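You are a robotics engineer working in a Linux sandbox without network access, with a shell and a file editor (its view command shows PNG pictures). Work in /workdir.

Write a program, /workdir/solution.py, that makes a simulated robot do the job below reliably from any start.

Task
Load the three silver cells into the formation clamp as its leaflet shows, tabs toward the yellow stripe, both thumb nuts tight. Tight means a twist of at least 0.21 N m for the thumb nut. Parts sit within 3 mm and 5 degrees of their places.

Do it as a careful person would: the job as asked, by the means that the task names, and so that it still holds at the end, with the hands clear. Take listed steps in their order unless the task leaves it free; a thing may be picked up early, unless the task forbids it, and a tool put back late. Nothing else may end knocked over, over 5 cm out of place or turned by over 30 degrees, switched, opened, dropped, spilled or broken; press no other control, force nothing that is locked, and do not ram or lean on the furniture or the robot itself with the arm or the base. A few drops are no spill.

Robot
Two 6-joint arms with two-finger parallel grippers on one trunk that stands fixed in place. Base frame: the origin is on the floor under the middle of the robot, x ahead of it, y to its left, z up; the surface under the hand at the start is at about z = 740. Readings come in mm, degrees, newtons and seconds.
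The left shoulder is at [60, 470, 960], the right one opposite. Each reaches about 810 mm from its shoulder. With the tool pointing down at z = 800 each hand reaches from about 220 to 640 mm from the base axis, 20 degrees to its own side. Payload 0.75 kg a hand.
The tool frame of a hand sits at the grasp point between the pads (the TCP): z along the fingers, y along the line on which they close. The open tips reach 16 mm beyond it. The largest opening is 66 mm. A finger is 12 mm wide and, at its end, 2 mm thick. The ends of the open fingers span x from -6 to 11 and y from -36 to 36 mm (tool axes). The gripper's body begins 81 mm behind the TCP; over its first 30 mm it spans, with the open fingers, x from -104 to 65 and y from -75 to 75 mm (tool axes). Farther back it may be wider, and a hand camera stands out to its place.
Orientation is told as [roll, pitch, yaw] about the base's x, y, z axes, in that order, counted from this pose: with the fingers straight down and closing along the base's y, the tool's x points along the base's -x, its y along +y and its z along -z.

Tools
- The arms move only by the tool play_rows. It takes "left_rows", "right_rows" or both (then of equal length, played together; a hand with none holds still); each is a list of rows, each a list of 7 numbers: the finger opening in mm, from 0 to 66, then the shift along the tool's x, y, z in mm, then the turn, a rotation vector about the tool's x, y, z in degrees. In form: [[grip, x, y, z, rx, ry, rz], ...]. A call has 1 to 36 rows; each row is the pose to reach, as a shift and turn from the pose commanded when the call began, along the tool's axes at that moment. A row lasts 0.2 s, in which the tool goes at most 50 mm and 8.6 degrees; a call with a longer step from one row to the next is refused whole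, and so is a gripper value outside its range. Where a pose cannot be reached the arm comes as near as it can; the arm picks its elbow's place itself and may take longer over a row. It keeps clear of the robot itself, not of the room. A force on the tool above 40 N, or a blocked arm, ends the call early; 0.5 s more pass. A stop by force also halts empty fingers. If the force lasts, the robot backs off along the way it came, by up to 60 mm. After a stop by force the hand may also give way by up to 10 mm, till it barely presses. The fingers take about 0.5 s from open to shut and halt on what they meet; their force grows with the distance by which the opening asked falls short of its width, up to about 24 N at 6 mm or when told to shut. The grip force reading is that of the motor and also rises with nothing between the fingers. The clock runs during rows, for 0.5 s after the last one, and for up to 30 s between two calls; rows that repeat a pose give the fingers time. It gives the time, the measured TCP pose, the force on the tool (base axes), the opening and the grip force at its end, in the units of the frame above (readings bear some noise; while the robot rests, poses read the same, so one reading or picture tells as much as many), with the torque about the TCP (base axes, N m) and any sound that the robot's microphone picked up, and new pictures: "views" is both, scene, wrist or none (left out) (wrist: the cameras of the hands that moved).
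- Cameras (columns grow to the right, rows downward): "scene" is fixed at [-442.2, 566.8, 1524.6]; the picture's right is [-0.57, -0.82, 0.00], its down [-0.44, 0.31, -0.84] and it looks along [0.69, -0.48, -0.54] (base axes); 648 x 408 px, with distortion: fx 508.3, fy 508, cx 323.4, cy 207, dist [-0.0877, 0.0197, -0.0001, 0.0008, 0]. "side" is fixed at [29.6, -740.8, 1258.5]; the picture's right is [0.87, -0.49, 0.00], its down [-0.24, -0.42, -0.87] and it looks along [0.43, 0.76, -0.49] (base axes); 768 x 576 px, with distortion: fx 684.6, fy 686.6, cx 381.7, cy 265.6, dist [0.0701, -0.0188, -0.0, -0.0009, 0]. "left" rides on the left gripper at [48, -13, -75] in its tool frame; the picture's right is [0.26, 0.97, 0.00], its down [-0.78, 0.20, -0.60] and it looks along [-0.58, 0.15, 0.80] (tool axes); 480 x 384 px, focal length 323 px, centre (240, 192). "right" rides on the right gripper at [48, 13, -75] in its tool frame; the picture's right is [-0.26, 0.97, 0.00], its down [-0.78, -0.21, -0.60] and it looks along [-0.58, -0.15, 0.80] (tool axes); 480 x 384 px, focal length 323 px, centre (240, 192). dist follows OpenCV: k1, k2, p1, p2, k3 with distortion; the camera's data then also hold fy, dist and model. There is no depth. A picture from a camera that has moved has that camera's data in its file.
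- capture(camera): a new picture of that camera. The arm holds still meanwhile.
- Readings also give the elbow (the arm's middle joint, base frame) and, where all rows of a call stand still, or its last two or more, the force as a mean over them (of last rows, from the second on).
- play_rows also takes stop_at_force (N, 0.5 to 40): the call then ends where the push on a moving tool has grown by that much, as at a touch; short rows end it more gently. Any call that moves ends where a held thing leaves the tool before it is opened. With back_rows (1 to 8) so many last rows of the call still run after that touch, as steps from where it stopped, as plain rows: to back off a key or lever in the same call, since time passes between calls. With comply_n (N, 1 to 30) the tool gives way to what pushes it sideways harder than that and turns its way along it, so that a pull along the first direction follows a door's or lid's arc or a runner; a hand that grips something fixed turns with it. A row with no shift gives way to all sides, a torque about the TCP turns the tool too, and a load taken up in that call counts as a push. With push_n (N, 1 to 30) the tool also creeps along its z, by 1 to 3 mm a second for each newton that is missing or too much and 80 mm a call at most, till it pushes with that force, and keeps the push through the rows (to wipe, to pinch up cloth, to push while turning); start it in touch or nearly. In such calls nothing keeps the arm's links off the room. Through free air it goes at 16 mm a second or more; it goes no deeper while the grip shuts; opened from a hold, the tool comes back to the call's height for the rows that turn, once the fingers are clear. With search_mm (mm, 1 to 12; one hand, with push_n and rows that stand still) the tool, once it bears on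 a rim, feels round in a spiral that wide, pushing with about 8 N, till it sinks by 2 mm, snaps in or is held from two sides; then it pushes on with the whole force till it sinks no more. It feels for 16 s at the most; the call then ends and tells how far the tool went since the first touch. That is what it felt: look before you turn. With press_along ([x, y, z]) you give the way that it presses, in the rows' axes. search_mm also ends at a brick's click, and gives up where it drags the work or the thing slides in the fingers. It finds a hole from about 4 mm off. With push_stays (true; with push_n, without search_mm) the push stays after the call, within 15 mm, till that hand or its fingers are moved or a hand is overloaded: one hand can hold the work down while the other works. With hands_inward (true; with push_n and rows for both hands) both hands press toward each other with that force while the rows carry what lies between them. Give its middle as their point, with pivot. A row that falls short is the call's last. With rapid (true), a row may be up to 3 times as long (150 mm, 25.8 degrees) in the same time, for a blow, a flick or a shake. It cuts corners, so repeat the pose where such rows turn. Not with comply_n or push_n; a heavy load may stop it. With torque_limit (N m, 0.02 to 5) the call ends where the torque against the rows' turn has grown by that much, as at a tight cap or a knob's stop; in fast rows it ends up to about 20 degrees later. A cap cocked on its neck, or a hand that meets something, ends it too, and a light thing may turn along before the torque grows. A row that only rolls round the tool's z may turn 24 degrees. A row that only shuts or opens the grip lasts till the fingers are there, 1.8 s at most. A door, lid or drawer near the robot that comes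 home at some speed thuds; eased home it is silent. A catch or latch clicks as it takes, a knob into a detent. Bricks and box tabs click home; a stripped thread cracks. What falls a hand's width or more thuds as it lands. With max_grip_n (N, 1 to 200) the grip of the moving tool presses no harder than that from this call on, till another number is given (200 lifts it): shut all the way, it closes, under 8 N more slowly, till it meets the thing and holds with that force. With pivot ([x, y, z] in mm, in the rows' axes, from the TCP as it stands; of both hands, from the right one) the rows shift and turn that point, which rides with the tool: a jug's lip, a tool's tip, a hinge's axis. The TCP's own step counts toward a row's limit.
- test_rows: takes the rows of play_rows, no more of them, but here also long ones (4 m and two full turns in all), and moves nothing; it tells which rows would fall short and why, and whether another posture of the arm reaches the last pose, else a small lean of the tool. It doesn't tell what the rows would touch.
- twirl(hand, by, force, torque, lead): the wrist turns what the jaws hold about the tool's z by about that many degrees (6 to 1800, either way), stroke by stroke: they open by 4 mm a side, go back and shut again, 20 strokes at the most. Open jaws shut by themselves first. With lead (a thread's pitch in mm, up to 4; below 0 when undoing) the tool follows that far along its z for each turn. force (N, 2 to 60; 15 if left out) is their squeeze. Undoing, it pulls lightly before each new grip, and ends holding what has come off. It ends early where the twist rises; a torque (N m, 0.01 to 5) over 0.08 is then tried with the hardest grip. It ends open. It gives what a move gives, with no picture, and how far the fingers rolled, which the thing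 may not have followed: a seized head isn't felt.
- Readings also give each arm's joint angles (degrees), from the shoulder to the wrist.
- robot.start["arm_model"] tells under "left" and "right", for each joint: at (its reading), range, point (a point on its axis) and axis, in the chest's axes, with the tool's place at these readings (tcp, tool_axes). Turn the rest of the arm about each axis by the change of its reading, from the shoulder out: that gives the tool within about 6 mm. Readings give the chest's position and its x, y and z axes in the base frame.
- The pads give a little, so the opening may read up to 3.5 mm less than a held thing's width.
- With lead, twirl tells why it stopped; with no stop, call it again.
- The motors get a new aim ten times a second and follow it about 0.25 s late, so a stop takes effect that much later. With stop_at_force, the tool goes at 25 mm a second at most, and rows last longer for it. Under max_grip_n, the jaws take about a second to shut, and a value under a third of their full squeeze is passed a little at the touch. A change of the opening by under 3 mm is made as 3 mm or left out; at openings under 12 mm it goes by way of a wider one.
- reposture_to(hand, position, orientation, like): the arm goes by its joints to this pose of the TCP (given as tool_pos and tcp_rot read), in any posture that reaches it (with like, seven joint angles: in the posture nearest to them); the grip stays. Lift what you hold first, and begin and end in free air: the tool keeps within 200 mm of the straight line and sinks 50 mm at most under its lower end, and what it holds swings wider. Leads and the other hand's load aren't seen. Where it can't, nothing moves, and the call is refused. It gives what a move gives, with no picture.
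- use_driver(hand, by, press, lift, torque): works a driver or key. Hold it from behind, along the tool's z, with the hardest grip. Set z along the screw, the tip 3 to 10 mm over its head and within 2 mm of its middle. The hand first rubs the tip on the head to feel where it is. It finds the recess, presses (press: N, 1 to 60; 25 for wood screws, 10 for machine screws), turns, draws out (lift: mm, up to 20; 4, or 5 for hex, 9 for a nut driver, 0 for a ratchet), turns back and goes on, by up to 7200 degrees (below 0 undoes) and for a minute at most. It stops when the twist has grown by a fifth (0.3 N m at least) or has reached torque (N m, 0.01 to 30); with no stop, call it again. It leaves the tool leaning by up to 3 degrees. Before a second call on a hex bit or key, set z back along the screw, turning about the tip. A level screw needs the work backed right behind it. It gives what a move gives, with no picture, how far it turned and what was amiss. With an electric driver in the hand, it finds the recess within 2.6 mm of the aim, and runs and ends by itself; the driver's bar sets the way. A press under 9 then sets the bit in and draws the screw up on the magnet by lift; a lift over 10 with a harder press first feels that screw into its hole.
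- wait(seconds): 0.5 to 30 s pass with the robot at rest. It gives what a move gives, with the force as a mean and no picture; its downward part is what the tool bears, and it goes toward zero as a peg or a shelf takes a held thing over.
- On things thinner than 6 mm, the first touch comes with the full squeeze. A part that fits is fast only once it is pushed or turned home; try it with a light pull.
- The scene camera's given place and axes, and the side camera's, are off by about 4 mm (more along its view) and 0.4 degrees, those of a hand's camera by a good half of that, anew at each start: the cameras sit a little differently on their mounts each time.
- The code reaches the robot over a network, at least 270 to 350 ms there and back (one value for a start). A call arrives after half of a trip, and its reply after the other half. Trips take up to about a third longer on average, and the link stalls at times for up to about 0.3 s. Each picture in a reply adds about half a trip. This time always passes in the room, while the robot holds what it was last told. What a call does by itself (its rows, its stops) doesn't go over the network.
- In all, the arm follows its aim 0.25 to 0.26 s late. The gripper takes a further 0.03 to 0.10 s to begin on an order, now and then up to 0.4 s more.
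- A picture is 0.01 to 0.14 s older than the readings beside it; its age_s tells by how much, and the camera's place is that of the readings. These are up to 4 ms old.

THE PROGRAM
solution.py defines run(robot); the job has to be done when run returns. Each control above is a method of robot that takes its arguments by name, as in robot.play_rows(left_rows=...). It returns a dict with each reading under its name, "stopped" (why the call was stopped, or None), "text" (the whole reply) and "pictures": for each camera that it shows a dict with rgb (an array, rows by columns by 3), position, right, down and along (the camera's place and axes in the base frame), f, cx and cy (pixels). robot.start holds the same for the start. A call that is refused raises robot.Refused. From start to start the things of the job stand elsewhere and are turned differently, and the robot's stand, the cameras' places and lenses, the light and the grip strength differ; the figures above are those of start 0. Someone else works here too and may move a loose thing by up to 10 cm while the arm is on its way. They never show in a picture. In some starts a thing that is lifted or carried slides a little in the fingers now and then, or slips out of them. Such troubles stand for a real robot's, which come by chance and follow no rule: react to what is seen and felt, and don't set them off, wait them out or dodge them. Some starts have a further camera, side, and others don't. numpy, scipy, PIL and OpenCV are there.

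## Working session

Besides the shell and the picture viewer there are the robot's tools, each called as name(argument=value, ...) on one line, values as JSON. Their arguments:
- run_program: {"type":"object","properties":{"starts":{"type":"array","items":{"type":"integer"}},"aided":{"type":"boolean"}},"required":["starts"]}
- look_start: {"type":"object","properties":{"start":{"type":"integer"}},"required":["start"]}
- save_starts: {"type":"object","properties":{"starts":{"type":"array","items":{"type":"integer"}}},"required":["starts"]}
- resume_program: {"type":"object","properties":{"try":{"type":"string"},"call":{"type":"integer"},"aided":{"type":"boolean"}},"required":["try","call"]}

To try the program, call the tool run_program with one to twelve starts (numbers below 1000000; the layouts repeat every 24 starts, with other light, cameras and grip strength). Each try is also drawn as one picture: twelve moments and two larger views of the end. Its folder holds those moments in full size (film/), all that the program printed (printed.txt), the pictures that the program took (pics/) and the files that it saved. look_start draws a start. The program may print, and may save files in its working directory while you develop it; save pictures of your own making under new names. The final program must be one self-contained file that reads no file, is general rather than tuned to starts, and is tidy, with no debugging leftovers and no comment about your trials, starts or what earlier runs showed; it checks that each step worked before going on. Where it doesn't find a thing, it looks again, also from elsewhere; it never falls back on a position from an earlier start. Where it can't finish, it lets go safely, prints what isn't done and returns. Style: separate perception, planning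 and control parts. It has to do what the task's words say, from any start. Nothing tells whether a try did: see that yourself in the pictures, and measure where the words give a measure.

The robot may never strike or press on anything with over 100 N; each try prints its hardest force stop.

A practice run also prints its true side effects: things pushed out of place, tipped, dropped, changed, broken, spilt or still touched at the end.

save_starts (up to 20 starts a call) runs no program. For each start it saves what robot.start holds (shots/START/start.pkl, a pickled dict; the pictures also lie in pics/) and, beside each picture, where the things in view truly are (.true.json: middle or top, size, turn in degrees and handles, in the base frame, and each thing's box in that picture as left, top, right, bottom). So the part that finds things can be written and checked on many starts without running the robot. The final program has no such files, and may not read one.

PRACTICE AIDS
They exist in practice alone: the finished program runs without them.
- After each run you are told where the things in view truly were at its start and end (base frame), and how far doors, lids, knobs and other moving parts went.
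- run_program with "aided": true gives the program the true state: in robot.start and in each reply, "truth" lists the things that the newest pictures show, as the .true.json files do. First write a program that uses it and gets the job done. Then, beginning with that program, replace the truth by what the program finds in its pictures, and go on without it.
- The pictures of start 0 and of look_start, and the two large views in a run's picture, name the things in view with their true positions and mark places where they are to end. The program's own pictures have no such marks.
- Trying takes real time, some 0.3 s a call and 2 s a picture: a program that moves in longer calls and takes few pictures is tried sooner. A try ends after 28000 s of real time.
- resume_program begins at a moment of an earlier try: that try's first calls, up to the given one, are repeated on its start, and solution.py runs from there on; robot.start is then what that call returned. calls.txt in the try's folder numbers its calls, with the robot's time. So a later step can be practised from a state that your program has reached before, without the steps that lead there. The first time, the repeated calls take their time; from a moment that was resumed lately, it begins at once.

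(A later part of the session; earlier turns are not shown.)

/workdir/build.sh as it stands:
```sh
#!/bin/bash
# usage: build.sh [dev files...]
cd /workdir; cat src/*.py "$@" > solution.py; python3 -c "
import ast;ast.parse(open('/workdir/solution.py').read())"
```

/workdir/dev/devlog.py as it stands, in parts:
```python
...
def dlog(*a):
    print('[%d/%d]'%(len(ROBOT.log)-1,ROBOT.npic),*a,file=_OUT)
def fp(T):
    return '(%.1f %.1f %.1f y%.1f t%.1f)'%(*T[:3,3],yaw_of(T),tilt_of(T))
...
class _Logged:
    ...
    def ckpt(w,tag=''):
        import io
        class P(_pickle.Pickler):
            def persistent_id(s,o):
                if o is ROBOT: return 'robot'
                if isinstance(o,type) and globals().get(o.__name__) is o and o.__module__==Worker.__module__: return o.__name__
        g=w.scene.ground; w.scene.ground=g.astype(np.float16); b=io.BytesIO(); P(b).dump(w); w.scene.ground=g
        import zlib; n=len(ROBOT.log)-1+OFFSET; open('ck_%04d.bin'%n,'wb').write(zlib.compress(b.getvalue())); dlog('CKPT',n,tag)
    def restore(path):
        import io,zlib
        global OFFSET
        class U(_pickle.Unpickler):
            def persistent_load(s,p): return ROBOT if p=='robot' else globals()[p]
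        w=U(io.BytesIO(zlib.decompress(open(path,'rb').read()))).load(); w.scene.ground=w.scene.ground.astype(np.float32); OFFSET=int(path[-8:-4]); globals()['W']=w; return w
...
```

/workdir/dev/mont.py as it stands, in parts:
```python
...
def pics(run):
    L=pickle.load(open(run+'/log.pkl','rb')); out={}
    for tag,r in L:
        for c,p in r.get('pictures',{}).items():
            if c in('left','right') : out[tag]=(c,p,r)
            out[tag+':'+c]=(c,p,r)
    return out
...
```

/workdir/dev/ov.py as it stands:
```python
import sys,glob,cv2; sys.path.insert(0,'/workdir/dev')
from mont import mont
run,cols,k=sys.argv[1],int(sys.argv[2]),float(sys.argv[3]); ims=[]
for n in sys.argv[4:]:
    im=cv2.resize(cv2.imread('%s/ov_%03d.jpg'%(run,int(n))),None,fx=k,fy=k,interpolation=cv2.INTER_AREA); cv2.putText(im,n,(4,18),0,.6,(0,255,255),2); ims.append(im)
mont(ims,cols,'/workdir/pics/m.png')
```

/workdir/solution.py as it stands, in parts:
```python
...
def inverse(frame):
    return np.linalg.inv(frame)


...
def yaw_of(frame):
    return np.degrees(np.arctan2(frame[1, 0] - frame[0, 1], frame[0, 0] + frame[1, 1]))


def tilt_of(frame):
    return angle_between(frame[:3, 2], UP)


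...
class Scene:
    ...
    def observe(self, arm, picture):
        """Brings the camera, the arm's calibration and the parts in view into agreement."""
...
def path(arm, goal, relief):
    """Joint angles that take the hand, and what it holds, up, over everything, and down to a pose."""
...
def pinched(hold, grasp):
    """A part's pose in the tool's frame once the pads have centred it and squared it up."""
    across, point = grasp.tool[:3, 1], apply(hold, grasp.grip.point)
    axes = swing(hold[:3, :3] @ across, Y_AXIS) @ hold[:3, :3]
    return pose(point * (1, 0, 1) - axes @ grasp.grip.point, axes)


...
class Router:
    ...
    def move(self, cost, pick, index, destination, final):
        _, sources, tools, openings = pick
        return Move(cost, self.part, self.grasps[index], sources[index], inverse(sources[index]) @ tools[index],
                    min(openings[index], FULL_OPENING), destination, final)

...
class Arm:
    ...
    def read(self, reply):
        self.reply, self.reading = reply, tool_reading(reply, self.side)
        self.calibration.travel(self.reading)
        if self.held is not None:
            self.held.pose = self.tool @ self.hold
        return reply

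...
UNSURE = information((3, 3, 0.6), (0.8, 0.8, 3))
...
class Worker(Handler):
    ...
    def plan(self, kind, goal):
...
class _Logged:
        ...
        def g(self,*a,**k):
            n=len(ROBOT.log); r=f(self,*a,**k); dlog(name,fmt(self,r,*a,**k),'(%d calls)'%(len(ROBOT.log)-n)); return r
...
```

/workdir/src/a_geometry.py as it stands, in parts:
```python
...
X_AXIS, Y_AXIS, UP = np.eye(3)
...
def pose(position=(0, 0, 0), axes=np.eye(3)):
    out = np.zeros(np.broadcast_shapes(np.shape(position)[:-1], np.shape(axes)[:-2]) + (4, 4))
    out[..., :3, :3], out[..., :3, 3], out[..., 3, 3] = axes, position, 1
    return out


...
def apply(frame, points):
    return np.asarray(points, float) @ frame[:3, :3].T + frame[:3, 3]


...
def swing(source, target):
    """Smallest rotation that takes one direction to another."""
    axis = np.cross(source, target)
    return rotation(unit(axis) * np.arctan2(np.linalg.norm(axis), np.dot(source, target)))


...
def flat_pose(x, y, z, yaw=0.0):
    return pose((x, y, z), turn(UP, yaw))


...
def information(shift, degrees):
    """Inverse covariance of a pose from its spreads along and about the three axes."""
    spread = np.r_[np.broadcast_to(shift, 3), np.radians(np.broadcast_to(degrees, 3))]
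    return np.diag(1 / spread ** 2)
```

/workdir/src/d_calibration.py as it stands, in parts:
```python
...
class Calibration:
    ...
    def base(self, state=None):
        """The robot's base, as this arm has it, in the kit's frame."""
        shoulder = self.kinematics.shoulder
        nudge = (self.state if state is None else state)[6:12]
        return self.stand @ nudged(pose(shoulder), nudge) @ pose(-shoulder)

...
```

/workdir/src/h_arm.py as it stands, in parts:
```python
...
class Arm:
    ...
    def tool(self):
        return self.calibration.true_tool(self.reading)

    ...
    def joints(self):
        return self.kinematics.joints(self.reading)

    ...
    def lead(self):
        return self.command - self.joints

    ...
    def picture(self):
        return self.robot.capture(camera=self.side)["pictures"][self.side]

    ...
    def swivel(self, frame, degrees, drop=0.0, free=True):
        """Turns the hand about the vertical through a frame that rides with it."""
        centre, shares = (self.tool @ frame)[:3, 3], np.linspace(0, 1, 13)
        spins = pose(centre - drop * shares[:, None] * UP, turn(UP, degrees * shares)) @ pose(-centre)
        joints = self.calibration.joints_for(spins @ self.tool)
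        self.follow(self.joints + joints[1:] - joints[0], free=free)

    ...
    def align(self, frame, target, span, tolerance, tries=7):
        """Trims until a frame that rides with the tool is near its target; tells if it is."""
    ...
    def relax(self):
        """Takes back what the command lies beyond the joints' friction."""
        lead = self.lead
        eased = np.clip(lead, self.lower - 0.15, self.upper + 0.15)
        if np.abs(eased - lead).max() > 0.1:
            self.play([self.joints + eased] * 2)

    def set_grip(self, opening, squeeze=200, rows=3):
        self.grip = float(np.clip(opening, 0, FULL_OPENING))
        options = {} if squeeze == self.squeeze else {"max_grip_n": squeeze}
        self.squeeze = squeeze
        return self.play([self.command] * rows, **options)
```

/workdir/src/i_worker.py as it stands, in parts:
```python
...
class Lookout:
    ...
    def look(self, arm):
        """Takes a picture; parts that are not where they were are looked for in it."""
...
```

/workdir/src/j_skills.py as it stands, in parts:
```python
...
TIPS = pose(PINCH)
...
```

```bash
cd /workdir && grep -n "truth\|middle" runs/023_start12/log.txt | head -1 | cut -c1-700; grep "NUT\|turned\|closed\|STOP\|TEXT\|start" runs/023_start12/log.txt | grep -v "^ " | sed -E "s/\{'middle': //; s/'//g" | cut -c1-170
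```

```text
[0/0] start [-0.5, -0.6, 103.1] q6 -55.1 lead6 0.07 open 28.5 [-0.04, 0.14, 0.03] [1.0, -0.2, 5.4]
[1/0] turned [0.4, -0.4, 101.3] q6 55.6 lead6 0.38 open 28.5 [0.14, -0.03, 0.09] [-8.9, -8.1, 0.5]
[4/1] NUT (0.3 -70.9 99.9 y-118.9 t3.1) 53 [{centre: [436.0, -149.0, 854.0], yaw: 40.0, tilt: 0, foot_top_z: [847.0, 861.0]}]
[7/1] closed [-0.5, 1.1, 107.1] q6 -71.2 lead6 -0.02 open 28.8 [-0.09, 0.24, 0.16] [0.7, 0.0, 2.7]
[8/1] turned [0.4, 0.1, 106.8] q6 52.0 lead6 0.16 open 28.8 [-0.06, 0.31, 0.14] [2.0, 0.6, 4.7]
[11/2] NUT (0.3 -69.9 97.5 y-117.6 t6.7) 57 [{centre: [436.0, -149.0, 854.0], yaw: -84.0, tilt: 0, foot_top_z: [847.0, 861.0]}]
[14/2] closed [-0.8, 0.7, 104.0] q6 -69.7 lead6 0.14 open 28.8 [0.21, -0.06, 0.07] [-8.1, -7.6, -0.1]
[15/2] turned [0.3, 0.1, 103.5] q6 50.8 lead6 0.33 open 28.8 [-0.16, 0.09, 0.18] [10.8, 8.5, 1.4]
[18/3] NUT (0.5 -69.4 96.5 y-118.1 t6.8) 67 [{centre: [436.0, -149.0, 853.0], yaw: 156.0, tilt: 0, foot_top_z: [846.0, 860.0]}]
[21/3] closed [-0.1, 0.1, 103.3] q6 -70.2 lead6 -0.21 open 28.8 [-0.27, 0.21, -0.05] [4.4, 5.2, 3.3]
[22/3] turned [-0.8, 0.1, 102.8] q6 51.6 lead6 0.31 open 28.8 [0.28, -0.17, 0.1] [-10.1, -9.0, 1.1]
[25/4] NUT (0.4 -68.9 95.0 y-120.1 t6.2) 72 [{centre: [436.0, -149.0, 853.0], yaw: 36.0, tilt: 0, foot_top_z: [846.0, 860.0]}]
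[27/4] closed [-0.2, 0.2, 102.1] q6 -69.9 lead6 -0.17 open 28.8 [0.13, -0.01, -0.12] [-9.3, -7.1, 1.8]
[28/4] turned [-0.6, 0.1, 101.6] q6 51.3 lead6 0.41 open 28.8 [0.16, -0.11, 0.13] [-5.0, -5.2, -3.5]
[31/5] NUT (0.3 -68.6 94.4 y-121.4 t6.1) 60 [{centre: [436.0, -149.0, 853.0], yaw: -85.0, tilt: 0, foot_top_z: [846.0, 860.0]}]
[34/5] closed [-0.4, 0.7, 100.4] q6 -70.5 lead6 -0.24 open 28.8 [-0.22, 0.11, -0.06] [3.7, 3.7, 2.1]
[35/5] turned [-0.1, 0.1, 99.9] q6 52.0 lead6 0.29 open 28.8 [0.09, 0.07, 0.14] [-5.4, -5.4, 2.3]
[38/6] NUT (0.4 -68.3 93.8 y-125.1 t5.2) 69 [{centre: [436.0, -149.0, 852.0], yaw: 155.0, tilt: 0, foot_top_z: [845.0, 859.0]}]
[40/6] closed [-0.5, 0.9, 100.1] q6 -70.2 lead6 -0.08 open 28.8 [-0.02, -0.17, 0.04] [-8.6, -5.9, -0.1]
[41/6] turned [0.6, -0.0, 99.1] q6 52.2 lead6 0.48 open 28.8 [0.04, 0.15, 0.13] [-3.5, -5.2, 5.3]
[45/7] NUT (0.3 -68.2 93.3 y-121.6 t4.4) 64 [{centre: [436.0, -149.0, 852.0], yaw: 35.0, tilt: 0, foot_top_z: [845.0, 859.0]}]
[47/7] closed [-0.8, 1.8, 99.6] q6 -69.0 lead6 -0.16 open 28.8 [0.17, -0.01, 0.09] [-7.6, -4.5, 2.0]
[48/7] turned [1.6, -0.1, 98.9] q6 52.4 lead6 0.61 open 28.8 [-0.13, 0.32, 0.15] [4.4, 0.8, 3.6]
[52/8] NUT (0.2 -68.3 93.0 y-121.5 t4.0) 56 [{centre: [436.0, -149.0, 851.0], yaw: -85.0, tilt: 0, foot_top_z: [844.0, 858.0]}]
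[55/8] closed [-1.0, 2.3, 100.7] q6 -67.8 lead6 0.03 open 28.5 [0.19, -0.04, 0.04] [-8.0, -6.8, 0.3]
[56/8] turned [2.2, -0.1, 100.2] q6 51.9 lead6 0.59 open 28.5 [0.08, -0.09, 0.13] [-0.9, -3.2, -0.9]
[60/9] NUT (0.2 -68.3 92.0 y-122.7 t4.1) 52 [{centre: [436.0, -149.0, 851.0], yaw: 154.0, tilt: 0, foot_top_z: [844.0, 858.0]}]
[63/9] closed [-0.8, 1.3, 98.4] q6 -67.0 lead6 0.12 open 28.8 [0.08, -0.11, 0.07] [-5.1, -5.1, 1.7]
[64/9] turned [1.5, 0.2, 97.9] q6 51.1 lead6 0.18 open 28.8 [-0.22, 0.28, 0.21] [9.4, 6.3, 2.0]
[68/10] NUT (0.2 -68.3 91.7 y-122.1 t4.4) 52 [{centre: [436.0, -149.0, 850.0], yaw: 34.0, tilt: 0, foot_top_z: [843.0, 857.0]}]
[72/10] closed [-1.1, 2.5, 98.4] q6 -67.0 lead6 -0.05 open 28.5 [0.23, -0.07, 0.06] [6.0, 3.8, -1.0]
[73/10] turned [1.7, 0.0, 98.4] q6 51.8 lead6 0.28 open 28.5 [-0.09, -0.01, 0.11] [8.7, 6.7, 0.0]
[77/11] NUT (0.3 -68.0 91.3 y-121.2 t4.1) 64 [{centre: [436.0, -149.0, 850.0], yaw: -86.0, tilt: 0, foot_top_z: [843.0, 857.0]}]
[81/11] closed [-1.3, 3.4, 97.2] q6 -67.0 lead6 0.11 open 28.5 [0.13, -0.05, 0.01] [-0.8, -1.8, 1.0]
[82/11] turned [2.7, -0.5, 97.3] q6 53.1 lead6 -0.03 open 28.5 [0.07, -0.04, 0.13] [11.7, 7.6, 0.2]
[86/12] NUT (0.3 -67.9 90.7 y-123.1 t3.4) 64 [{centre: [436.0, -149.0, 850.0], yaw: 154.0, tilt: 0, foot_top_z: [843.0, 857.0]}]
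[89/12] closed [-1.4, 3.4, 97.0] q6 -67.0 lead6 0.19 open 28.5 [-0.02, 0.19, 0.05] [5.9, 3.7, -0.4]
[90/12] turned [2.0, -0.7, 96.9] q6 54.0 lead6 0.46 open 28.5 [-0.13, 0.16, 0.18] [-1.5, -4.0, -0.4]
[94/13] NUT (0.1 -67.8 90.2 y-122.6 t3.2) 67 [{centre: [435.0, -149.0, 849.0], yaw: 33.0, tilt: 0, foot_top_z: [842.0, 856.0]}]
[97/13] closed [-1.0, 1.8, 97.6] q6 -68.0 lead6 -0.13 open 28.8 [0.13, -0.07, -0.09] [-7.7, -5.3, 2.9]
[98/13] turned [0.5, -0.5, 97.5] q6 53.6 lead6 0.80 open 28.8 [-0.05, -0.06, 0.15] [-1.9, -4.1, -4.9]
[102/14] NUT (-0.0 -67.8 89.5 y-122.1 t3.2) 61 [{centre: [435.0, -149.0, 849.0], yaw: -86.0, tilt: 0, foot_top_z: [842.0, 856.0]}]
[104/14] closed [-1.2, 2.4, 96.6] q6 -67.9 lead6 -0.09 open 28.5 [0.06, 0.07, -0.07] [-5.7, -3.7, 3.4]
[105/14] turned [1.4, -0.2, 96.2] q6 53.7 lead6 0.22 open 28.5 [0.03, 0.2, 0.12] [7.6, 2.4, -2.6]
[109/15] NUT (-0.1 -67.7 89.1 y-123.1 t3.4) 58 [{centre: [435.0, -149.0, 848.0], yaw: 153.0, tilt: 0, foot_top_z: [841.0, 855.0]}]
[112/15] closed [-1.8, 3.3, 95.9] q6 -66.3 lead6 -0.03 open 28.5 [0.14, -0.15, 0.05] [-4.9, -5.3, 1.7]
[113/15] turned [2.0, -0.3, 95.4] q6 53.4 lead6 0.35 open 28.5 [-0.17, 0.09, 0.18] [9.5, 5.2, -1.5]
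[117/16] NUT (-0.1 -67.8 88.6 y-118.0 t3.1) 57 [{centre: [435.0, -149.0, 848.0], yaw: 33.0, tilt: 0, foot_top_z: [841.0, 855.0]}]
[119/16] closed [-1.6, 3.0, 95.1] q6 -66.1 lead6 -0.10 open 28.5 [-0.26, 0.14, 0.05] [1.1, 0.5, 3.1]
[120/16] turned [2.0, -0.5, 94.9] q6 53.6 lead6 0.46 open 28.5 [-0.08, -0.15, 0.19] [5.6, 2.7, -1.9]
[124/17] NUT (-0.2 -67.8 88.4 y-115.6 t3.2) 56 [{centre: [435.0, -149.0, 848.0], yaw: -88.0, tilt: 0, foot_top_z: [841.0, 855.0]}]
[127/17] closed [-1.5, 1.4, 95.2] q6 -65.2 lead6 0.12 open 28.8 [0.1, -0.06, 0.08] [-4.2, -4.2, 0.4]
[128/17] turned [0.3, -0.2, 94.7] q6 54.5 lead6 -0.02 open 28.8 [0.21, -0.04, 0.09] [7.4, 4.2, -2.5]
[131/18] NUT (-0.3 -67.7 87.9 y-116.9 t3.4) 59 [{centre: [435.0, -149.0, 847.0], yaw: 152.0, tilt: 0, foot_top_z: [840.0, 854.0]}]
[133/18] closed [-1.9, 2.6, 93.7] q6 -65.5 lead6 0.14 open 28.5 [0.11, -0.09, 0.08] [-1.0, -1.6, 1.1]
[134/18] turned [1.3, -0.3, 93.4] q6 54.3 lead6 0.46 open 28.5 [0.08, 0.0, 0.13] [8.7, 4.3, -3.9]
[138/19] NUT (-0.2 -67.6 87.2 y-117.6 t3.5) 63 [{centre: [435.0, -149.0, 847.0], yaw: 32.0, tilt: 0, foot_top_z: [840.0, 854.0]}]
[140/19] closed [-2.0, 3.2, 93.4] q6 -65.5 lead6 -0.12 open 28.5 [-0.06, -0.12, 0.0] [-5.8, -4.5, 3.7]
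[141/19] turned [1.6, -0.5, 93.4] q6 54.2 lead6 0.20 open 28.5 [0.18, -0.11, 0.13] [2.9, -0.1, -4.0]
[145/20] NUT (-0.5 -67.6 86.9 y-116.9 t3.8) 58 [{centre: [435.0, -149.0, 846.0], yaw: -87.0, tilt: 0, foot_top_z: [839.0, 853.0]}]
[147/20] closed [-1.6, 2.0, 93.0] q6 -66.3 lead6 0.01 open 28.8 [-0.14, -0.01, 0.05] [-2.4, -3.6, 2.5]
[148/20] turned [0.5, -0.1, 93.1] q6 53.2 lead6 0.65 open 28.8 [-0.15, 0.24, 0.18] [10.8, 7.0, 0.1]
[152/21] NUT (-0.4 -67.6 86.4 y-115.9 t3.7) 57 [{centre: [435.0, -149.0, 846.0], yaw: 153.0, tilt: 0, foot_top_z: [839.0, 853.0]}]
[154/21] closed [-1.5, 2.4, 92.6] q6 -66.7 lead6 -0.09 open 28.8 [-0.13, 0.3, 0.14] [1.8, -0.8, 2.6]
[155/21] turned [0.4, -0.3, 92.5] q6 53.0 lead6 0.61 open 28.8 [0.11, -0.05, 0.16] [8.5, 5.1, -2.4]
[159/22] NUT (-0.3 -67.4 85.9 y-114.4 t3.6) 53 [{centre: [435.0, -149.0, 845.0], yaw: 34.0, tilt: 0, foot_top_z: [838.0, 852.0]}]
[161/22] closed [-1.5, 2.3, 92.2] q6 -66.7 lead6 -0.07 open 28.8 [-0.01, -0.16, 0.03] [-3.5, -3.7, 1.4]
[162/22] turned [-0.6, 0.2, 91.4] q6 53.0 lead6 0.63 open 29.5 [-0.21, 0.1, 0.26] [9.8, 7.1, -0.6]
[166/23] NUT (-0.4 -67.4 85.6 y-112.7 t3.1) 46 [{centre: [435.0, -149.0, 845.0], yaw: -11.0, tilt: 0, foot_top_z: [838.0, 852.0]}]
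[168/23] closed [-1.7, 2.9, 92.6] q6 -67.2 lead6 -0.02 open 29.5 [-0.04, 0.17, 0.11] [-3.3, -3.2, 2.7]
[169/23] turned [10.0, -3.2, 93.8] q6 53.5 lead6 0.10 open 24.8 [0.02, -0.38, 0.16] [12.3, 5.3, -4.5]
[173/24] NUT (-1.1 -67.5 85.3 y-122.0 t3.2) 35 [{centre: [433.0, -150.0, 845.0], yaw: -12.0, tilt: 0, foot_top_z: [838.0, 852.0]}]
[176/24] closed [-2.6, 3.1, 91.7] q6 -66.8 lead6 -0.04 open 29.5 [-0.03, 0.17, 0.09] [-1.3, -1.1, 3.3]
[177/24] STOPPED play_rows stopped in row 24 (right hand): the held thing left the tool; the commanded pose is now the measured one
[177/24] TEXT play_rows stopped in row 24 (right hand): the held thing left the tool; the commanded pose is now the measured one
```

```bash
cd /workdir && ls runs/023_start12/ck_*; cat > dev/exp13.py <<'EOF'
def tr():
    t=ROBOT.log[-1][2].get('truth',[])
    return [(x['centre'],x['yaw']) for x in t if 'thumb' in str(x) and x['centre'][2]>800 or 'bridge' in str(x)]
def run(robot):
    import glob
    w=restore(sorted(glob.glob('/workdir/runs/023_start12/ck_*'))[-1])
    arm=w.arms[0]; nut=[p for p in w.scene.parts if p.kind=='nut' and p.placed][0]
    def post(): return apply(w.scene.base.pose,(0,-70,0))
    def state(tag):
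        p=(arm.tool@TIPS)[:3,3]
        dlog(tag,(p-post()*(1,1,0)).round(1).tolist(),'q6 %.1f lead6 %.2f'%(arm.joints[5],arm.lead[5]),'open %.1f'%arm.opening,arm.reply['right_wrist_torque'],arm.reply['right_wrist_force'])
    def regrip(back):
        arm.relax(); arm.set_grip(46); arm.swivel(TIPS,back)
        nut.pose=flat_pose(*post()[:2],91); nut.firmness=information((0.3,0.3,3),(.2,.2,50)); w.look(arm); dlog('NUT',fp(nut.pose),nut.matched,tr())
        T=arm.tool@TIPS; tgt=pose((*nut.pose[:2,3],nut.pose[2,3]+6.5),swing(T[:3,2],-UP)@T[:3,:3])
        arm.align(TIPS,tgt,0,1.0); arm.set_grip(0,200,rows=4); state('closed')
    regrip(160)
    arm.swivel(TIPS,-140,0.4,free=False); state('turned'); arm.picture(); dlog(tr())
    regrip(60); ckpt(w)
    for n in range(14):
        arm.swivel(TIPS,-4,0,free=False); state('turned'); arm.picture(); dlog('    ',tr())
EOF
./build.sh dev/exp13.py dev/devlog.py
```

```text
runs/023_start12/ck_0406.bin
runs/023_start12/ck_0435.bin
runs/023_start12/ck_0469.bin
runs/023_start12/ck_0499.bin
runs/023_start12/ck_0527.bin
```

resume_program(try="023_start12", call=527, aided=true)

```text
start 12: the program ran to its end; ended at 1348 s after 41 calls; force stops 0; side effects: clamp nut1 is still touched; picture: runs/024_start12/film.png
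truly, at the start (base frame, mm): cell carrier middle [307.0, 135.0, 754.0], turned -90.0 degrees; bare pouch cell middle [296.0, -255.0, 758.0], turned -90.0 degrees; cell carrier middle [415.0, 135.0, 754.0], turned -90.0 degrees; bare pouch cell middle [404.0, -255.0, 758.0], turned -90.0 degrees; cell carrier middle [571.0, 157.0, 754.0], turned -84.0 degrees; bare pouch cell middle [512.0, -255.0, 758.0], turned -90.0 degrees; pressure plate middle [576.0, -104.0, 752.0], turned -88.0 degrees; die spring middle [231.0, -85.0, 752.0], turned -167.0 degrees; die spring middle [594.0, -313.0, 752.0], turned 149.0 degrees; bridge bar middle [290.0, -80.0, 752.0], turned -90.0 degrees; thumb nut middle [397.0, -386.0, 755.0], turned 31.0 degrees; thumb nut middle [496.0, -375.0, 755.0], turned 163.0 degrees; clamp base middle [421.0, -80.0, 800.0], turned -90.0 degrees; clamp kit board middle [415.0, -80.0, 748.0], turned -90.0 degrees; knurled nut middle [542.0, 400.0, 795.0], turned -90.0 degrees; stop bar middle [593.0, 400.0, 836.0], turned -90.0 degrees
truly, at the end (base frame, mm): cell carrier middle [424.0, -79.0, 769.0], turned -91.0 degrees; bare pouch cell middle [418.0, -77.0, 786.0], turned -91.0 degrees; cell carrier middle [424.0, -78.0, 781.0], turned -91.0 degrees; bare pouch cell middle [418.0, -80.0, 773.0], turned -91.0 degrees; cell carrier middle [424.0, -79.0, 794.0], turned -90.0 degrees; bare pouch cell middle [417.0, -78.0, 798.0], turned -90.0 degrees; pressure plate middle [424.0, -79.0, 805.0], turned -91.0 degrees; die spring middle [436.0, -9.0, 826.0], turned 103.0 degrees; die spring middle [435.0, -149.0, 817.0], turned -15.0 degrees; bridge bar middle [436.0, -79.0, 838.0], turned -91.0 degrees; thumb nut middle [397.0, -385.0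, 755.0], turned 31.0 degrees; thumb nut middle [435.0, -149.0, 845.0], turned -11.0 degrees; clamp base middle [422.0, -79.0, 800.0], turned -90.0 degrees; clamp kit board middle [415.0, -79.0, 748.0], turned -90.0 degrees; clamp leaflet middle [751.0, -97.0, 873.0], turned -94.0 degrees; knurled nut middle [542.0, 400.0, 795.0], turned -90.0 degrees
cpu 2
```

```bash
cd /workdir && grep -v "look r\|set_grip\|^ " runs/024_start12/log.txt | cut -c1-190
```

```text
[3/1] NUT (-0.4 -69.3 90.2 y34.7 t0.0) 36 [([436.0, -80.0, 837.0], -90.0), ([435.0, -149.0, 846.0], 153.0)]
[4/1] align True [-0.3, -0.5, -2.2] [-0.3, 1.2, -0.0] (1 calls)
[5/1] closed [-0.7, -0.9, 94.4] q6 -106.6 lead6 -0.03 open 29.0 [-0.03, -0.09, 0.05] [-1.1, -2.0, -0.2]
[6/1] turned [0.7, -0.7, 93.9] q6 32.4 lead6 0.42 open 28.2 [0.07, -0.25, 0.16] [4.1, 2.0, -3.9]
[7/2] [([436.0, -80.0, 837.0], -91.0), ([435.0, -149.0, 845.0], 22.0)]
[11/3] NUT (0.2 -68.7 88.0 y-21.6 t0.0) 69 [([436.0, -80.0, 837.0], -91.0), ([435.0, -149.0, 845.0], 22.0)]
[12/3] align True [-0.2, -0.9, 0.7] [0.9, 0.1, 0.4] (1 calls)
[13/3] closed [-0.1, 0.7, 94.8] q6 -27.4 lead6 -0.08 open 28.5 [0.07, 0.2, 0.11] [-2.7, -4.5, 3.4]
[13/3] CKPT 540 
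[14/3] turned [-0.0, 0.5, 94.8] q6 -23.7 lead6 0.40 open 28.5 [0.17, 0.04, 0.13] [-3.8, -2.8, 2.2]
[15/4]      [([436.0, -80.0, 837.0], -91.0), ([435.0, -149.0, 845.0], 19.0)]
[16/4] turned [-0.0, 0.5, 94.7] q6 -19.8 lead6 0.22 open 28.5 [-0.05, 0.37, 0.22] [2.3, 1.3, 2.5]
[17/5]      [([436.0, -80.0, 838.0], -91.0), ([435.0, -149.0, 845.0], 15.0)]
[18/5] turned [0.3, 0.6, 94.5] q6 -16.0 lead6 0.35 open 28.5 [-0.1, 0.4, 0.17] [1.9, 0.5, 4.6]
[19/6]      [([436.0, -80.0, 838.0], -91.0), ([435.0, -149.0, 845.0], 11.0)]
[20/6] turned [0.2, 0.6, 94.5] q6 -12.2 lead6 0.25 open 28.5 [0.2, -0.19, 0.16] [-4.0, -2.6, 0.3]
[21/7]      [([436.0, -80.0, 838.0], -91.0), ([435.0, -149.0, 845.0], 8.0)]
[22/7] turned [0.3, 0.6, 94.5] q6 -8.6 lead6 0.57 open 28.5 [-0.19, 0.14, 0.24] [2.8, 2.0, 2.1]
[23/8]      [([436.0, -80.0, 838.0], -91.0), ([435.0, -149.0, 845.0], 4.0)]
[24/8] turned [0.3, 0.5, 94.4] q6 -5.0 lead6 0.50 open 28.5 [0.2, -0.11, 0.18] [-4.5, -4.2, 0.8]
[25/9]      [([436.0, -80.0, 838.0], -91.0), ([435.0, -149.0, 845.0], 0.0)]
[26/9] turned [0.4, 0.2, 94.4] q6 -1.4 lead6 0.52 open 28.5 [0.12, 0.01, 0.2] [-0.4, -0.4, 0.5]
[27/10]      [([436.0, -80.0, 838.0], -91.0), ([435.0, -149.0, 845.0], -3.0)]
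[28/10] turned [0.4, 0.2, 94.4] q6 2.1 lead6 0.53 open 28.5 [0.13, -0.04, 0.2] [-0.8, -0.6, -0.2]
[29/11]      [([436.0, -80.0, 838.0], -91.0), ([435.0, -149.0, 845.0], -7.0)]
[30/11] turned [0.4, 0.1, 94.4] q6 5.7 lead6 0.55 open 28.2 [0.23, -0.07, 0.21] [-0.7, -1.0, -1.4]
[31/12]      [([436.0, -80.0, 838.0], -91.0), ([435.0, -149.0, 845.0], -10.0)]
[32/12] turned [0.2, 0.0, 94.4] q6 8.8 lead6 0.97 open 28.5 [-0.16, 0.18, 0.44] [7.1, 6.0, 2.0]
[33/13]      [([436.0, -80.0, 838.0], -91.0), ([435.0, -149.0, 845.0], -11.0)]
[34/13] turned [0.1, -0.2, 94.5] q6 11.6 lead6 1.30 open 28.5 [-0.13, 0.13, 0.47] [3.1, 2.8, 2.1]
[35/14]      [([436.0, -80.0, 838.0], -91.0), ([435.0, -149.0, 845.0], -11.0)]
[36/14] turned [-0.2, -0.2, 94.5] q6 14.4 lead6 1.27 open 28.8 [0.12, 0.07, 0.41] [2.4, 0.3, 0.5]
[37/15]      [([436.0, -79.0, 838.0], -91.0), ([435.0, -149.0, 845.0], -11.0)]
[38/15] turned [-0.5, -0.3, 94.5] q6 17.5 lead6 1.01 open 29.0 [0.11, 0.08, 0.34] [1.9, 0.9, 0.3]
[39/16]      [([436.0, -79.0, 838.0], -91.0), ([435.0, -149.0, 845.0], -11.0)]
[40/16] turned [-0.6, -0.5, 94.5] q6 20.6 lead6 1.04 open 29.0 [0.16, -0.08, 0.32] [-0.3, -1.0, -1.3]
[41/17]      [([436.0, -79.0, 838.0], -91.0), ([435.0, -149.0, 845.0], -11.0)]
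```

```bash
cd /workdir && for r in 11 12; do awk '/CKPT.*plate/{f=1} /CKPT.*spring/{f=0} f' runs/021_start$r/log.txt | grep -v "glide\|align" | sed -E 's/corr.*\|//; s/bas\([^)]*\)//; s/(car|cel)\([^)]*\)//g' | cut -c1-150 | tail -n +5; echo; done
```

```text
[210/71] sink [0.3, 0.1, 2.8] [0.2, -0.1, 0.1] z=6.3 F=[-7.2, -3.6, 3.9] (4 calls)
[212/71] set_grip (0, 200) -> 32.7 f=22.1 (1 calls)
[214/72]   held 83/105 change [3.6, -0.9, 1.3] [2.4, 0.5, -0.5] open 32.7
[214/72] look r (109 -10 28)  pla(112.6 3.3 21.8 y-13.6 t1.3)
[216/73]   held 69/104 change [2.5, 0.2, -0.6] [-1.1, -0.8, -0.8] open 32.7
[216/73] look r (-1 -13 133)  pla(-0.9 2.2 128.6 y0.1 t1.8)
[218/74]   held 64/104 change [0.2, 0.1, -0.2] [-0.4, 0.2, -0.2] open 32.7
[218/74] look r (0 -16 112)  pla(0.4 0.0 108.6 y-0.6 t0.4)
[219/74] feel [3.7, 1.4, 9.9] [1.1, -0.6, -0.3] z=106.9 F=[-1.9, -2.5, 6.1] (1 calls)
[220/75]   held 67/103 change [-0.6, 0.3, 0.1] [-1.9, -1.5, -0.7] open 32.4
[220/75] look r (4 -14 110)   pla(4.1 1.0 106.4 y-1.2 t2.5)
[222/76]   held 81/106 change [-0.4, -0.1, -0.1] [-0.2, 0.5, -0.4] open 32.4
[222/76] look r (4 -14 125)  pla(4.1 0.9 120.8 y-1.2 t2.8)
[224/77]   held 77/106 change [-0.4, -0.1, 0.1] [0.1, 0.1, 0.1] open 32.4
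[224/77] look r (1 -15 116)  pla(1.1 -0.7 111.7 y-0.1 t0.2)
[226/77] feel [-0.5, 1.3, 0.8] [0.3, 0.4, 0.5] z=97.8 F=[-10.9, -4.8, 0.0] (1 calls)
[227/78]   held 67/97 change [0.6, 0.2, -0.1] [-0.2, -0.5, 0.1] open 32.4
[227/78] look r (-0 -14 102)   pla(-0.3 1.6 98.2 y0.0 t0.4)
[228/78] feel [-0.1, 2.2, 2.6] [-0.1, -0.3, 0.1] z=85.7 F=[-0.4, 1.0, 3.0] (1 calls)
[229/79]   held 59/96 change [-0.3, 0.0, 0.3] [-0.2, -1.5, -0.2] open 32.4
[229/79] look r (-0 -13 89)   pla(-0.1 1.9 85.2 y-0.2 t1.7)
[231/80]   held 49/91 change [0.2, 0.1, 0.2] [0.2, 0.1, 0.2] open 32.4
[231/80] look r (0 -14 62)   pla(0.1 1.6 58.6 y-0.1 t0.1)
[232/80] feel [0.7, 2.9, 8.1] [0.8, -0.5, 0.5] z=55.1 F=[-3.9, -1.6, 7.3] (1 calls)
[233/81]   held 53/91 change [-0.4, 0.1, -0.4] [-0.7, -0.0, -0.5] open 32.4
[233/81] look r (1 -13 59)   pla(0.6 2.0 55.2 y0.2 t1.5)
[235/81] feel [0.8, 2.7, 8.3] [0.5, -0.8, 0.2] z=55.3 F=[-9.3, -7.6, 9.3] (1 calls)
[236/82]   held 58/93 change [0.1, 0.1, -0.3] [-0.4, 0.4, -0.3] open 32.4
[236/82] look r (1 -13 59)   pla(0.8 2.2 55.5 y-0.1 t1.5)
[238/82] feel [0.9, 2.5, 8.3] [0.6, -0.9, 0.3] z=55.3 F=[-3.7, -3.2, 9.7] (1 calls)
[239/83]   held 62/93 change [-0.1, -0.2, 0.2] [-0.2, -0.0, -0.2] open 32.4
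[239/83] look r (1 -13 59)   pla(0.7 2.3 55.2 y0.1 t1.4)
[241/83] feel [0.6, 2.5, 8.2] [0.5, -0.9, 0.4] z=55.2 F=[-11.1, -6.9, 7.5] (1 calls)
[242/84]   held 63/93 change [-0.1, -0.1, 0.1] [-0.0, -0.1, -0.2] open 32.4
[242/84] look r (1 -13 59)   pla(0.7 2.3 55.1 y0.3 t1.1)
[244/84] set_grip (47.0,) -> 46.4 f=0.0 (1 calls)
[246/85] look r (5 -10 96)   pla(0.4 0.3 50.8 y-0.2 t0.3)

[251/82] sink [0.9, -0.7, -0.0] [0.1, -0.2, 0.1] z=2.2 F=[9.5, 7.3, 5.5] (1 calls)
[252/82] set_grip (0, 200) -> 53.5 f=24.8 (1 calls)
[254/83]   held 73/83 change [1.1, -0.1, 0.0] [-0.2, 0.7, -0.4] open 53.5
[254/83] look r (113 -1 18)  pla(149.7 -29.2 16.3 y2.6 t1.0)
[256/84]   held 74/83 change [-0.3, -0.2, 0.6] [0.2, -0.1, -0.0] open 53.5
[256/84] look r (-36 30 129)   pla(-0.4 -0.1 125.7 y0.0 t0.7)
[258/85]   held 75/83 change [-0.0, -0.0, 0.1] [0.1, -0.2, 0.0] open 53.5
[258/85] look r (-35 30 112)   pla(-0.3 -0.1 108.6 y-0.0 t0.4)
[259/85] feel [-0.7, 0.2, -1.9] [-0.1, 0.4, 0.2] z=95.1 F=[0.2, -1.1, 0.3] (1 calls)
[260/86]   held 71/76 change [0.1, -0.0, -0.3] [-0.2, 0.2, -0.1] open 53.5
[260/86] look r (-36 30 98)  pla(-0.9 -0.1 95.4 y0.3 t0.4)
[261/86] feel [0.2, 1.0, 4.1] [-0.1, -0.2, 0.2] z=86.1 F=[-5.6, -8.7, 4.3] (1 calls)
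[262/87]   held 63/67 change [0.6, 0.1, -1.6] [-0.2, 1.8, 0.1] open 53.5
[262/87] look r (-35 30 89)  pla(0.1 0.4 87.8 y0.0 t2.1)
[263/87] feel [0.4, 0.7, 0.5] [-0.6, -1.2, 0.4] z=82.5 F=[-6.5, -7.5, 3.5] (1 calls)
[264/88]   held 61/64 change [1.0, 0.2, -3.8] [0.0, 6.0, 0.3] open 53.5
[264/88] look r (-35 30 84)  pla(0.2 0.1 86.5 y0.1 t7.2)
[266/89]   held 56/59 change [-0.1, 0.2, -9.8] [-1.4, 7.9, 0.0] open 53.5
[266/89] look r (-34 30 77)  pla(0.3 0.2 84.8 y0.0 t8.9)
[267/89] feel [3.2, 1.1, -4.5] [0.2, -4.8, -0.1] z=65.3 F=[-8.1, -9.1, 14.2] (1 calls)
[268/90]   held 2/66 change [0.9, -0.3, 1.9] [0.3, -1.4, -0.3] open 50.8
[268/90] look r (-32 31 60)  
[270/90] feel [4.1, 1.8, 12.5] [1.1, -2.0, 0.3] z=61.1 F=[-9.3, -12.1, 15.4] (1 calls)
[271/91]   held 3/64 change [-1.3, -0.1, 0.4] [0.1, 0.4, 0.1] open 50.5
[271/91] look r (-32 31 59)  
[273/91] feel [2.8, 1.9, 13.0] [0.9, -1.9, 0.0] z=60.0 F=[-5.6, -5.1, 17.1] (1 calls)
[274/92]   held 3/63 change [-0.7, -0.2, 0.8] [0.2, -0.1, -0.0] open 50.5
[274/92] look r (-32 31 59)  
[276/92] feel [2.2, 2.3, 11.5] [1.1, -1.6, 0.1] z=58.5 F=[-2.7, -5.1, 14.6] (1 calls)
[277/93]   held 3/63 change [-0.6, -0.1, 0.6] [0.2, -0.0, -0.0] open 50.5
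[277/93] look r (-32 31 58)  
[280/93] set_grip (68.0,) -> 66.0 f=0.1 (1 calls)
[282/94] look r (-31 31 89)   pla(-0.4 0.3 51.0 y-0.2 t0.0)
```

```bash
cd /workdir && python3 dev/ov.py runs/021_start11 2 0.7 72 74 81 85
```

```text
(no output)
```

View /workdir/pics/m.png

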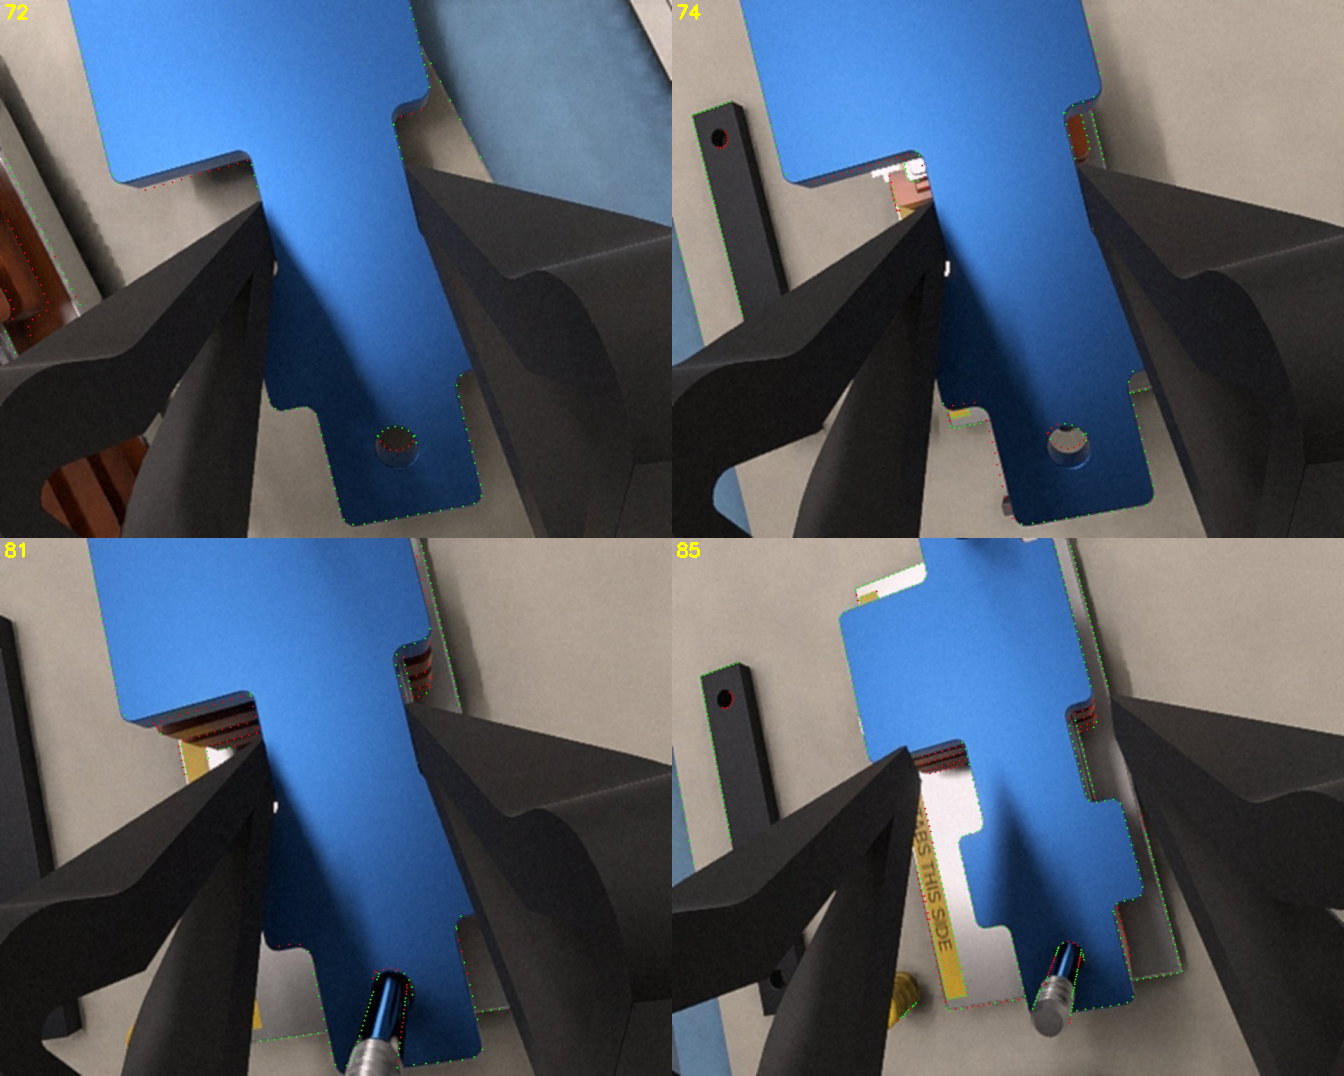

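```bash
cd /workdir && cat dev/replay.py; ls runs/021_start11/pics | head -4; cat > dev/shadow.py <<'EOF'
"""Feeds a run's logged replies to a restored worker (no decisions)."""
import sys,pickle,glob,io,zlib,numpy as np,cv2
sys.path.insert(0,'/workdir'); np.set_printoptions(suppress=True,linewidth=160,precision=2)
import solution as S
from solution import *
def fp(T): return '(%.1f %.1f %.1f y%.1f t%.1f)'%(*T[:3,3],yaw_of(T),tilt_of(T))
class Run:
    def __init__(s,run):
        s.dir='/workdir/runs/'+run; s.log=pickle.load(open(s.dir+'/calls.pkl','rb'))
        s.pics=[p for p in sorted(glob.glob(s.dir+'/pics/*.png')+glob.glob(s.dir+'/pics/*.jpg')) if not p.split('/')[-1].startswith('000')]
        s.n={}; k=0
        for i,(n,kw,res) in enumerate(s.log):
            if n=='capture': s.n[i]=k; k+=1
    def picture(s,i):
        side=s.log[i][1]['camera']; p=dict(s.log[i][2]['pictures'][side]); p['rgb']=cv2.imread(s.pics[s.n[i]])[:,:,::-1].copy(); return side,p
    def restore(s,n):
        class U(pickle.Unpickler):
            def persistent_load(u,p): return None if p=='robot' else getattr(S,p)
        w=U(io.BytesIO(zlib.decompress(open(s.dir+'/ck_%04d.bin'%n,'rb').read()))).load(); w.scene.ground=w.scene.ground.astype(np.float32); return w
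    def feed(s,w,a,b,after=None):
        for i in range(a+1,b+1):
            n,kw,res=s.log[i]
            if n=='capture':
                side,p=s.picture(i); arm=[x for x in w.arms if x.side==side][0]; v=w.scene.observe(arm,p)
                if after: after(i,arm,v)
            else:
                for arm in w.arms:
                    if arm.side+'_rows' in kw: arm.read(res)
EOF
cat > dev/t_plate.py <<'EOF'
sys_path=__import__('sys').path.insert(0,'/workdir/dev')
from shadow import *
for run,ck,close,rel in (('021_start11',199,212,244),('021_start12',245,252,262),('021_start1',None,None,None)):
    R=Run(run)
    L=open(R.dir+'/log.txt').read().split('\n'); i=[k for k,l in enumerate(L) if 'CKPT' in l and 'plate' in l][0]
    num=lambda l:int(l[1:].split('/')[0]); ck=num(L[i]); g=[num(l) for l in L[i:] if 'set_grip' in l]; close,rel=g[0],g[1]
    if run=='021_start12': rel=263
    w=R.restore(ck); move=w.plan('plate',flat_pose(0,0,50)); part=move.part; arm=move.grasp.arm
    part.firmness=UNSURE
    R.feed(w,ck,close); arm.held,arm.hold=part,pinched(inverse(arm.tool)@part.pose,move.grasp); print(run,'picked at',fp(part.pose))
    R.feed(w,close,rel-1,lambda i,a,v:print(i,fp(part.pose),part.matched,part.expected,end=' | '))
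    print()
EOF
./build.sh; python3 dev/t_plate.py
```

```text
"""Offline replay of a try: from replay import *; r=Replay('runs/..')"""
import pickle,sys,os,time,glob,cv2,json,re
import numpy as np
def load_src(g,extra=()):
    for f in sorted(os.listdir('/workdir/src')):
        if f.endswith('.py'): exec(compile(open('/workdir/src/'+f).read(),'/workdir/src/'+f,'exec'),g)
    for f in extra: exec(compile(open(f).read(),f,'exec'),g)
    g.setdefault('run',None); cwd=os.getcwd(); os.makedirs('/tmp/rp',exist_ok=True); os.chdir('/tmp/rp'); exec(compile(open('/workdir/dev/devlog.py').read(),'devlog','exec'),g); os.chdir(cwd)
class End(BaseException): pass
class Replay:
    replay=1
    class Refused(Exception): pass
    def __init__(s,run):
        s.run=run; s.log=pickle.load(open(run+'/calls.pkl','rb')); s.i=0
        files={c:sorted(glob.glob(f'{run}/pics/*_{c}.png'),key=lambda f:int(os.path.basename(f).split('_')[0])) for c in('left','right')}
        for n,kw,r in s.log:
            for c,p in r.get('pictures',{}).items():
                p['file']=files[c].pop(0) if files[c] else None
        s.start=s.get(0)
    def get(s,i):
        r=dict(s.log[i][2]); r['pictures']={c:{**p,'rgb':np.ascontiguousarray(cv2.imread(p['file'])[:,:,::-1])} for c,p in r.get('pictures',{}).items()}; return r
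    def __getattr__(s,n):
        def call(**kw):
            s.i+=1
            if s.i>=len(s.log) or s.log[s.i][0]!=n: raise End('call %d: wanted %s'%(s.i,n))
            if 'refused' in s.log[s.i][2]: raise s.Refused(s.log[s.i][2]['refused'])
            return s.get(s.i)
        return call
000_left.json
000_left.png
000_right.json
000_right.png
021_start11 picked at (112.2 0.7 -0.1 y-0.0 t0.5)
214 (112.6 3.4 21.7 y-13.6 t1.4) 83 105 | 216 (-0.9 2.2 128.6 y0.1 t1.8) 69 104 | 218 (0.4 0.0 108.5 y-0.6 t0.4) 68 104 | 220 (4.1 1.0 106.4 y-1.2 t2.5) 67 103 | 222 (4.2 0.9 120.7 y-1.2 t2.7) 81 106 | 224 (1.2 -0.6 111.7 y-0.1 t0.3) 77 106 | 227 (-0.3 1.6 98.2 y0.0 t0.3) 67 97 | 229 (-0.1 1.8 85.2 y-0.2 t1.7) 59 96 | 231 (0.1 1.7 58.6 y-0.1 t0.0) 49 91 | 233 (0.6 2.1 55.1 y0.2 t1.3) 56 92 | 236 (0.7 2.3 55.3 y0.0 t1.4) 58 93 | 239 (0.7 2.4 55.1 y0.2 t1.4) 63 93 | 242 (0.7 2.4 55.1 y0.2 t1.0) 61 93 | 
021_start12 picked at (153.0 -23.7 0.2 y2.5 t0.2)
254 (149.7 -29.2 16.0 y2.6 t1.0) 74 83 | 256 (-0.4 -0.1 125.5 y-0.0 t0.8) 74 83 | 258 (-0.3 -0.1 108.5 y-0.1 t0.5) 74 83 | 260 (-0.9 -0.2 95.5 y0.3 t0.4) 71 76 | 262 (0.1 0.4 87.8 y0.0 t2.1) 63 67 | 
021_start1 picked at (112.1 -0.4 0.0 y-0.2 t0.8)
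294 (116.6 0.5 21.8 y-16.1 t1.2) 72 100 | 296 (-0.1 1.7 131.0 y-1.4 t3.4) 64 101 | 298 (-1.9 0.1 110.6 y-0.1 t1.2) 69 101 | 301 (0.3 0.9 97.1 y-1.0 t1.7) 65 92 | 303 (1.2 1.1 92.4 y-0.6 t2.4) 67 90 | 306 (0.7 1.1 81.2 y-1.1 t1.4) 60 91 | 308 (1.4 0.9 58.1 y-0.8 t1.2) 64 86 | 310 (1.5 1.4 55.4 y-0.5 t3.1) 60 86 | 313 (1.7 1.5 55.3 y-0.6 t3.5) 59 85 | 316 (1.7 1.5 55.3 y-0.6 t3.1) 59 86 | 319 (1.5 1.8 55.5 y-0.5 t2.5) 60 86 | 
```

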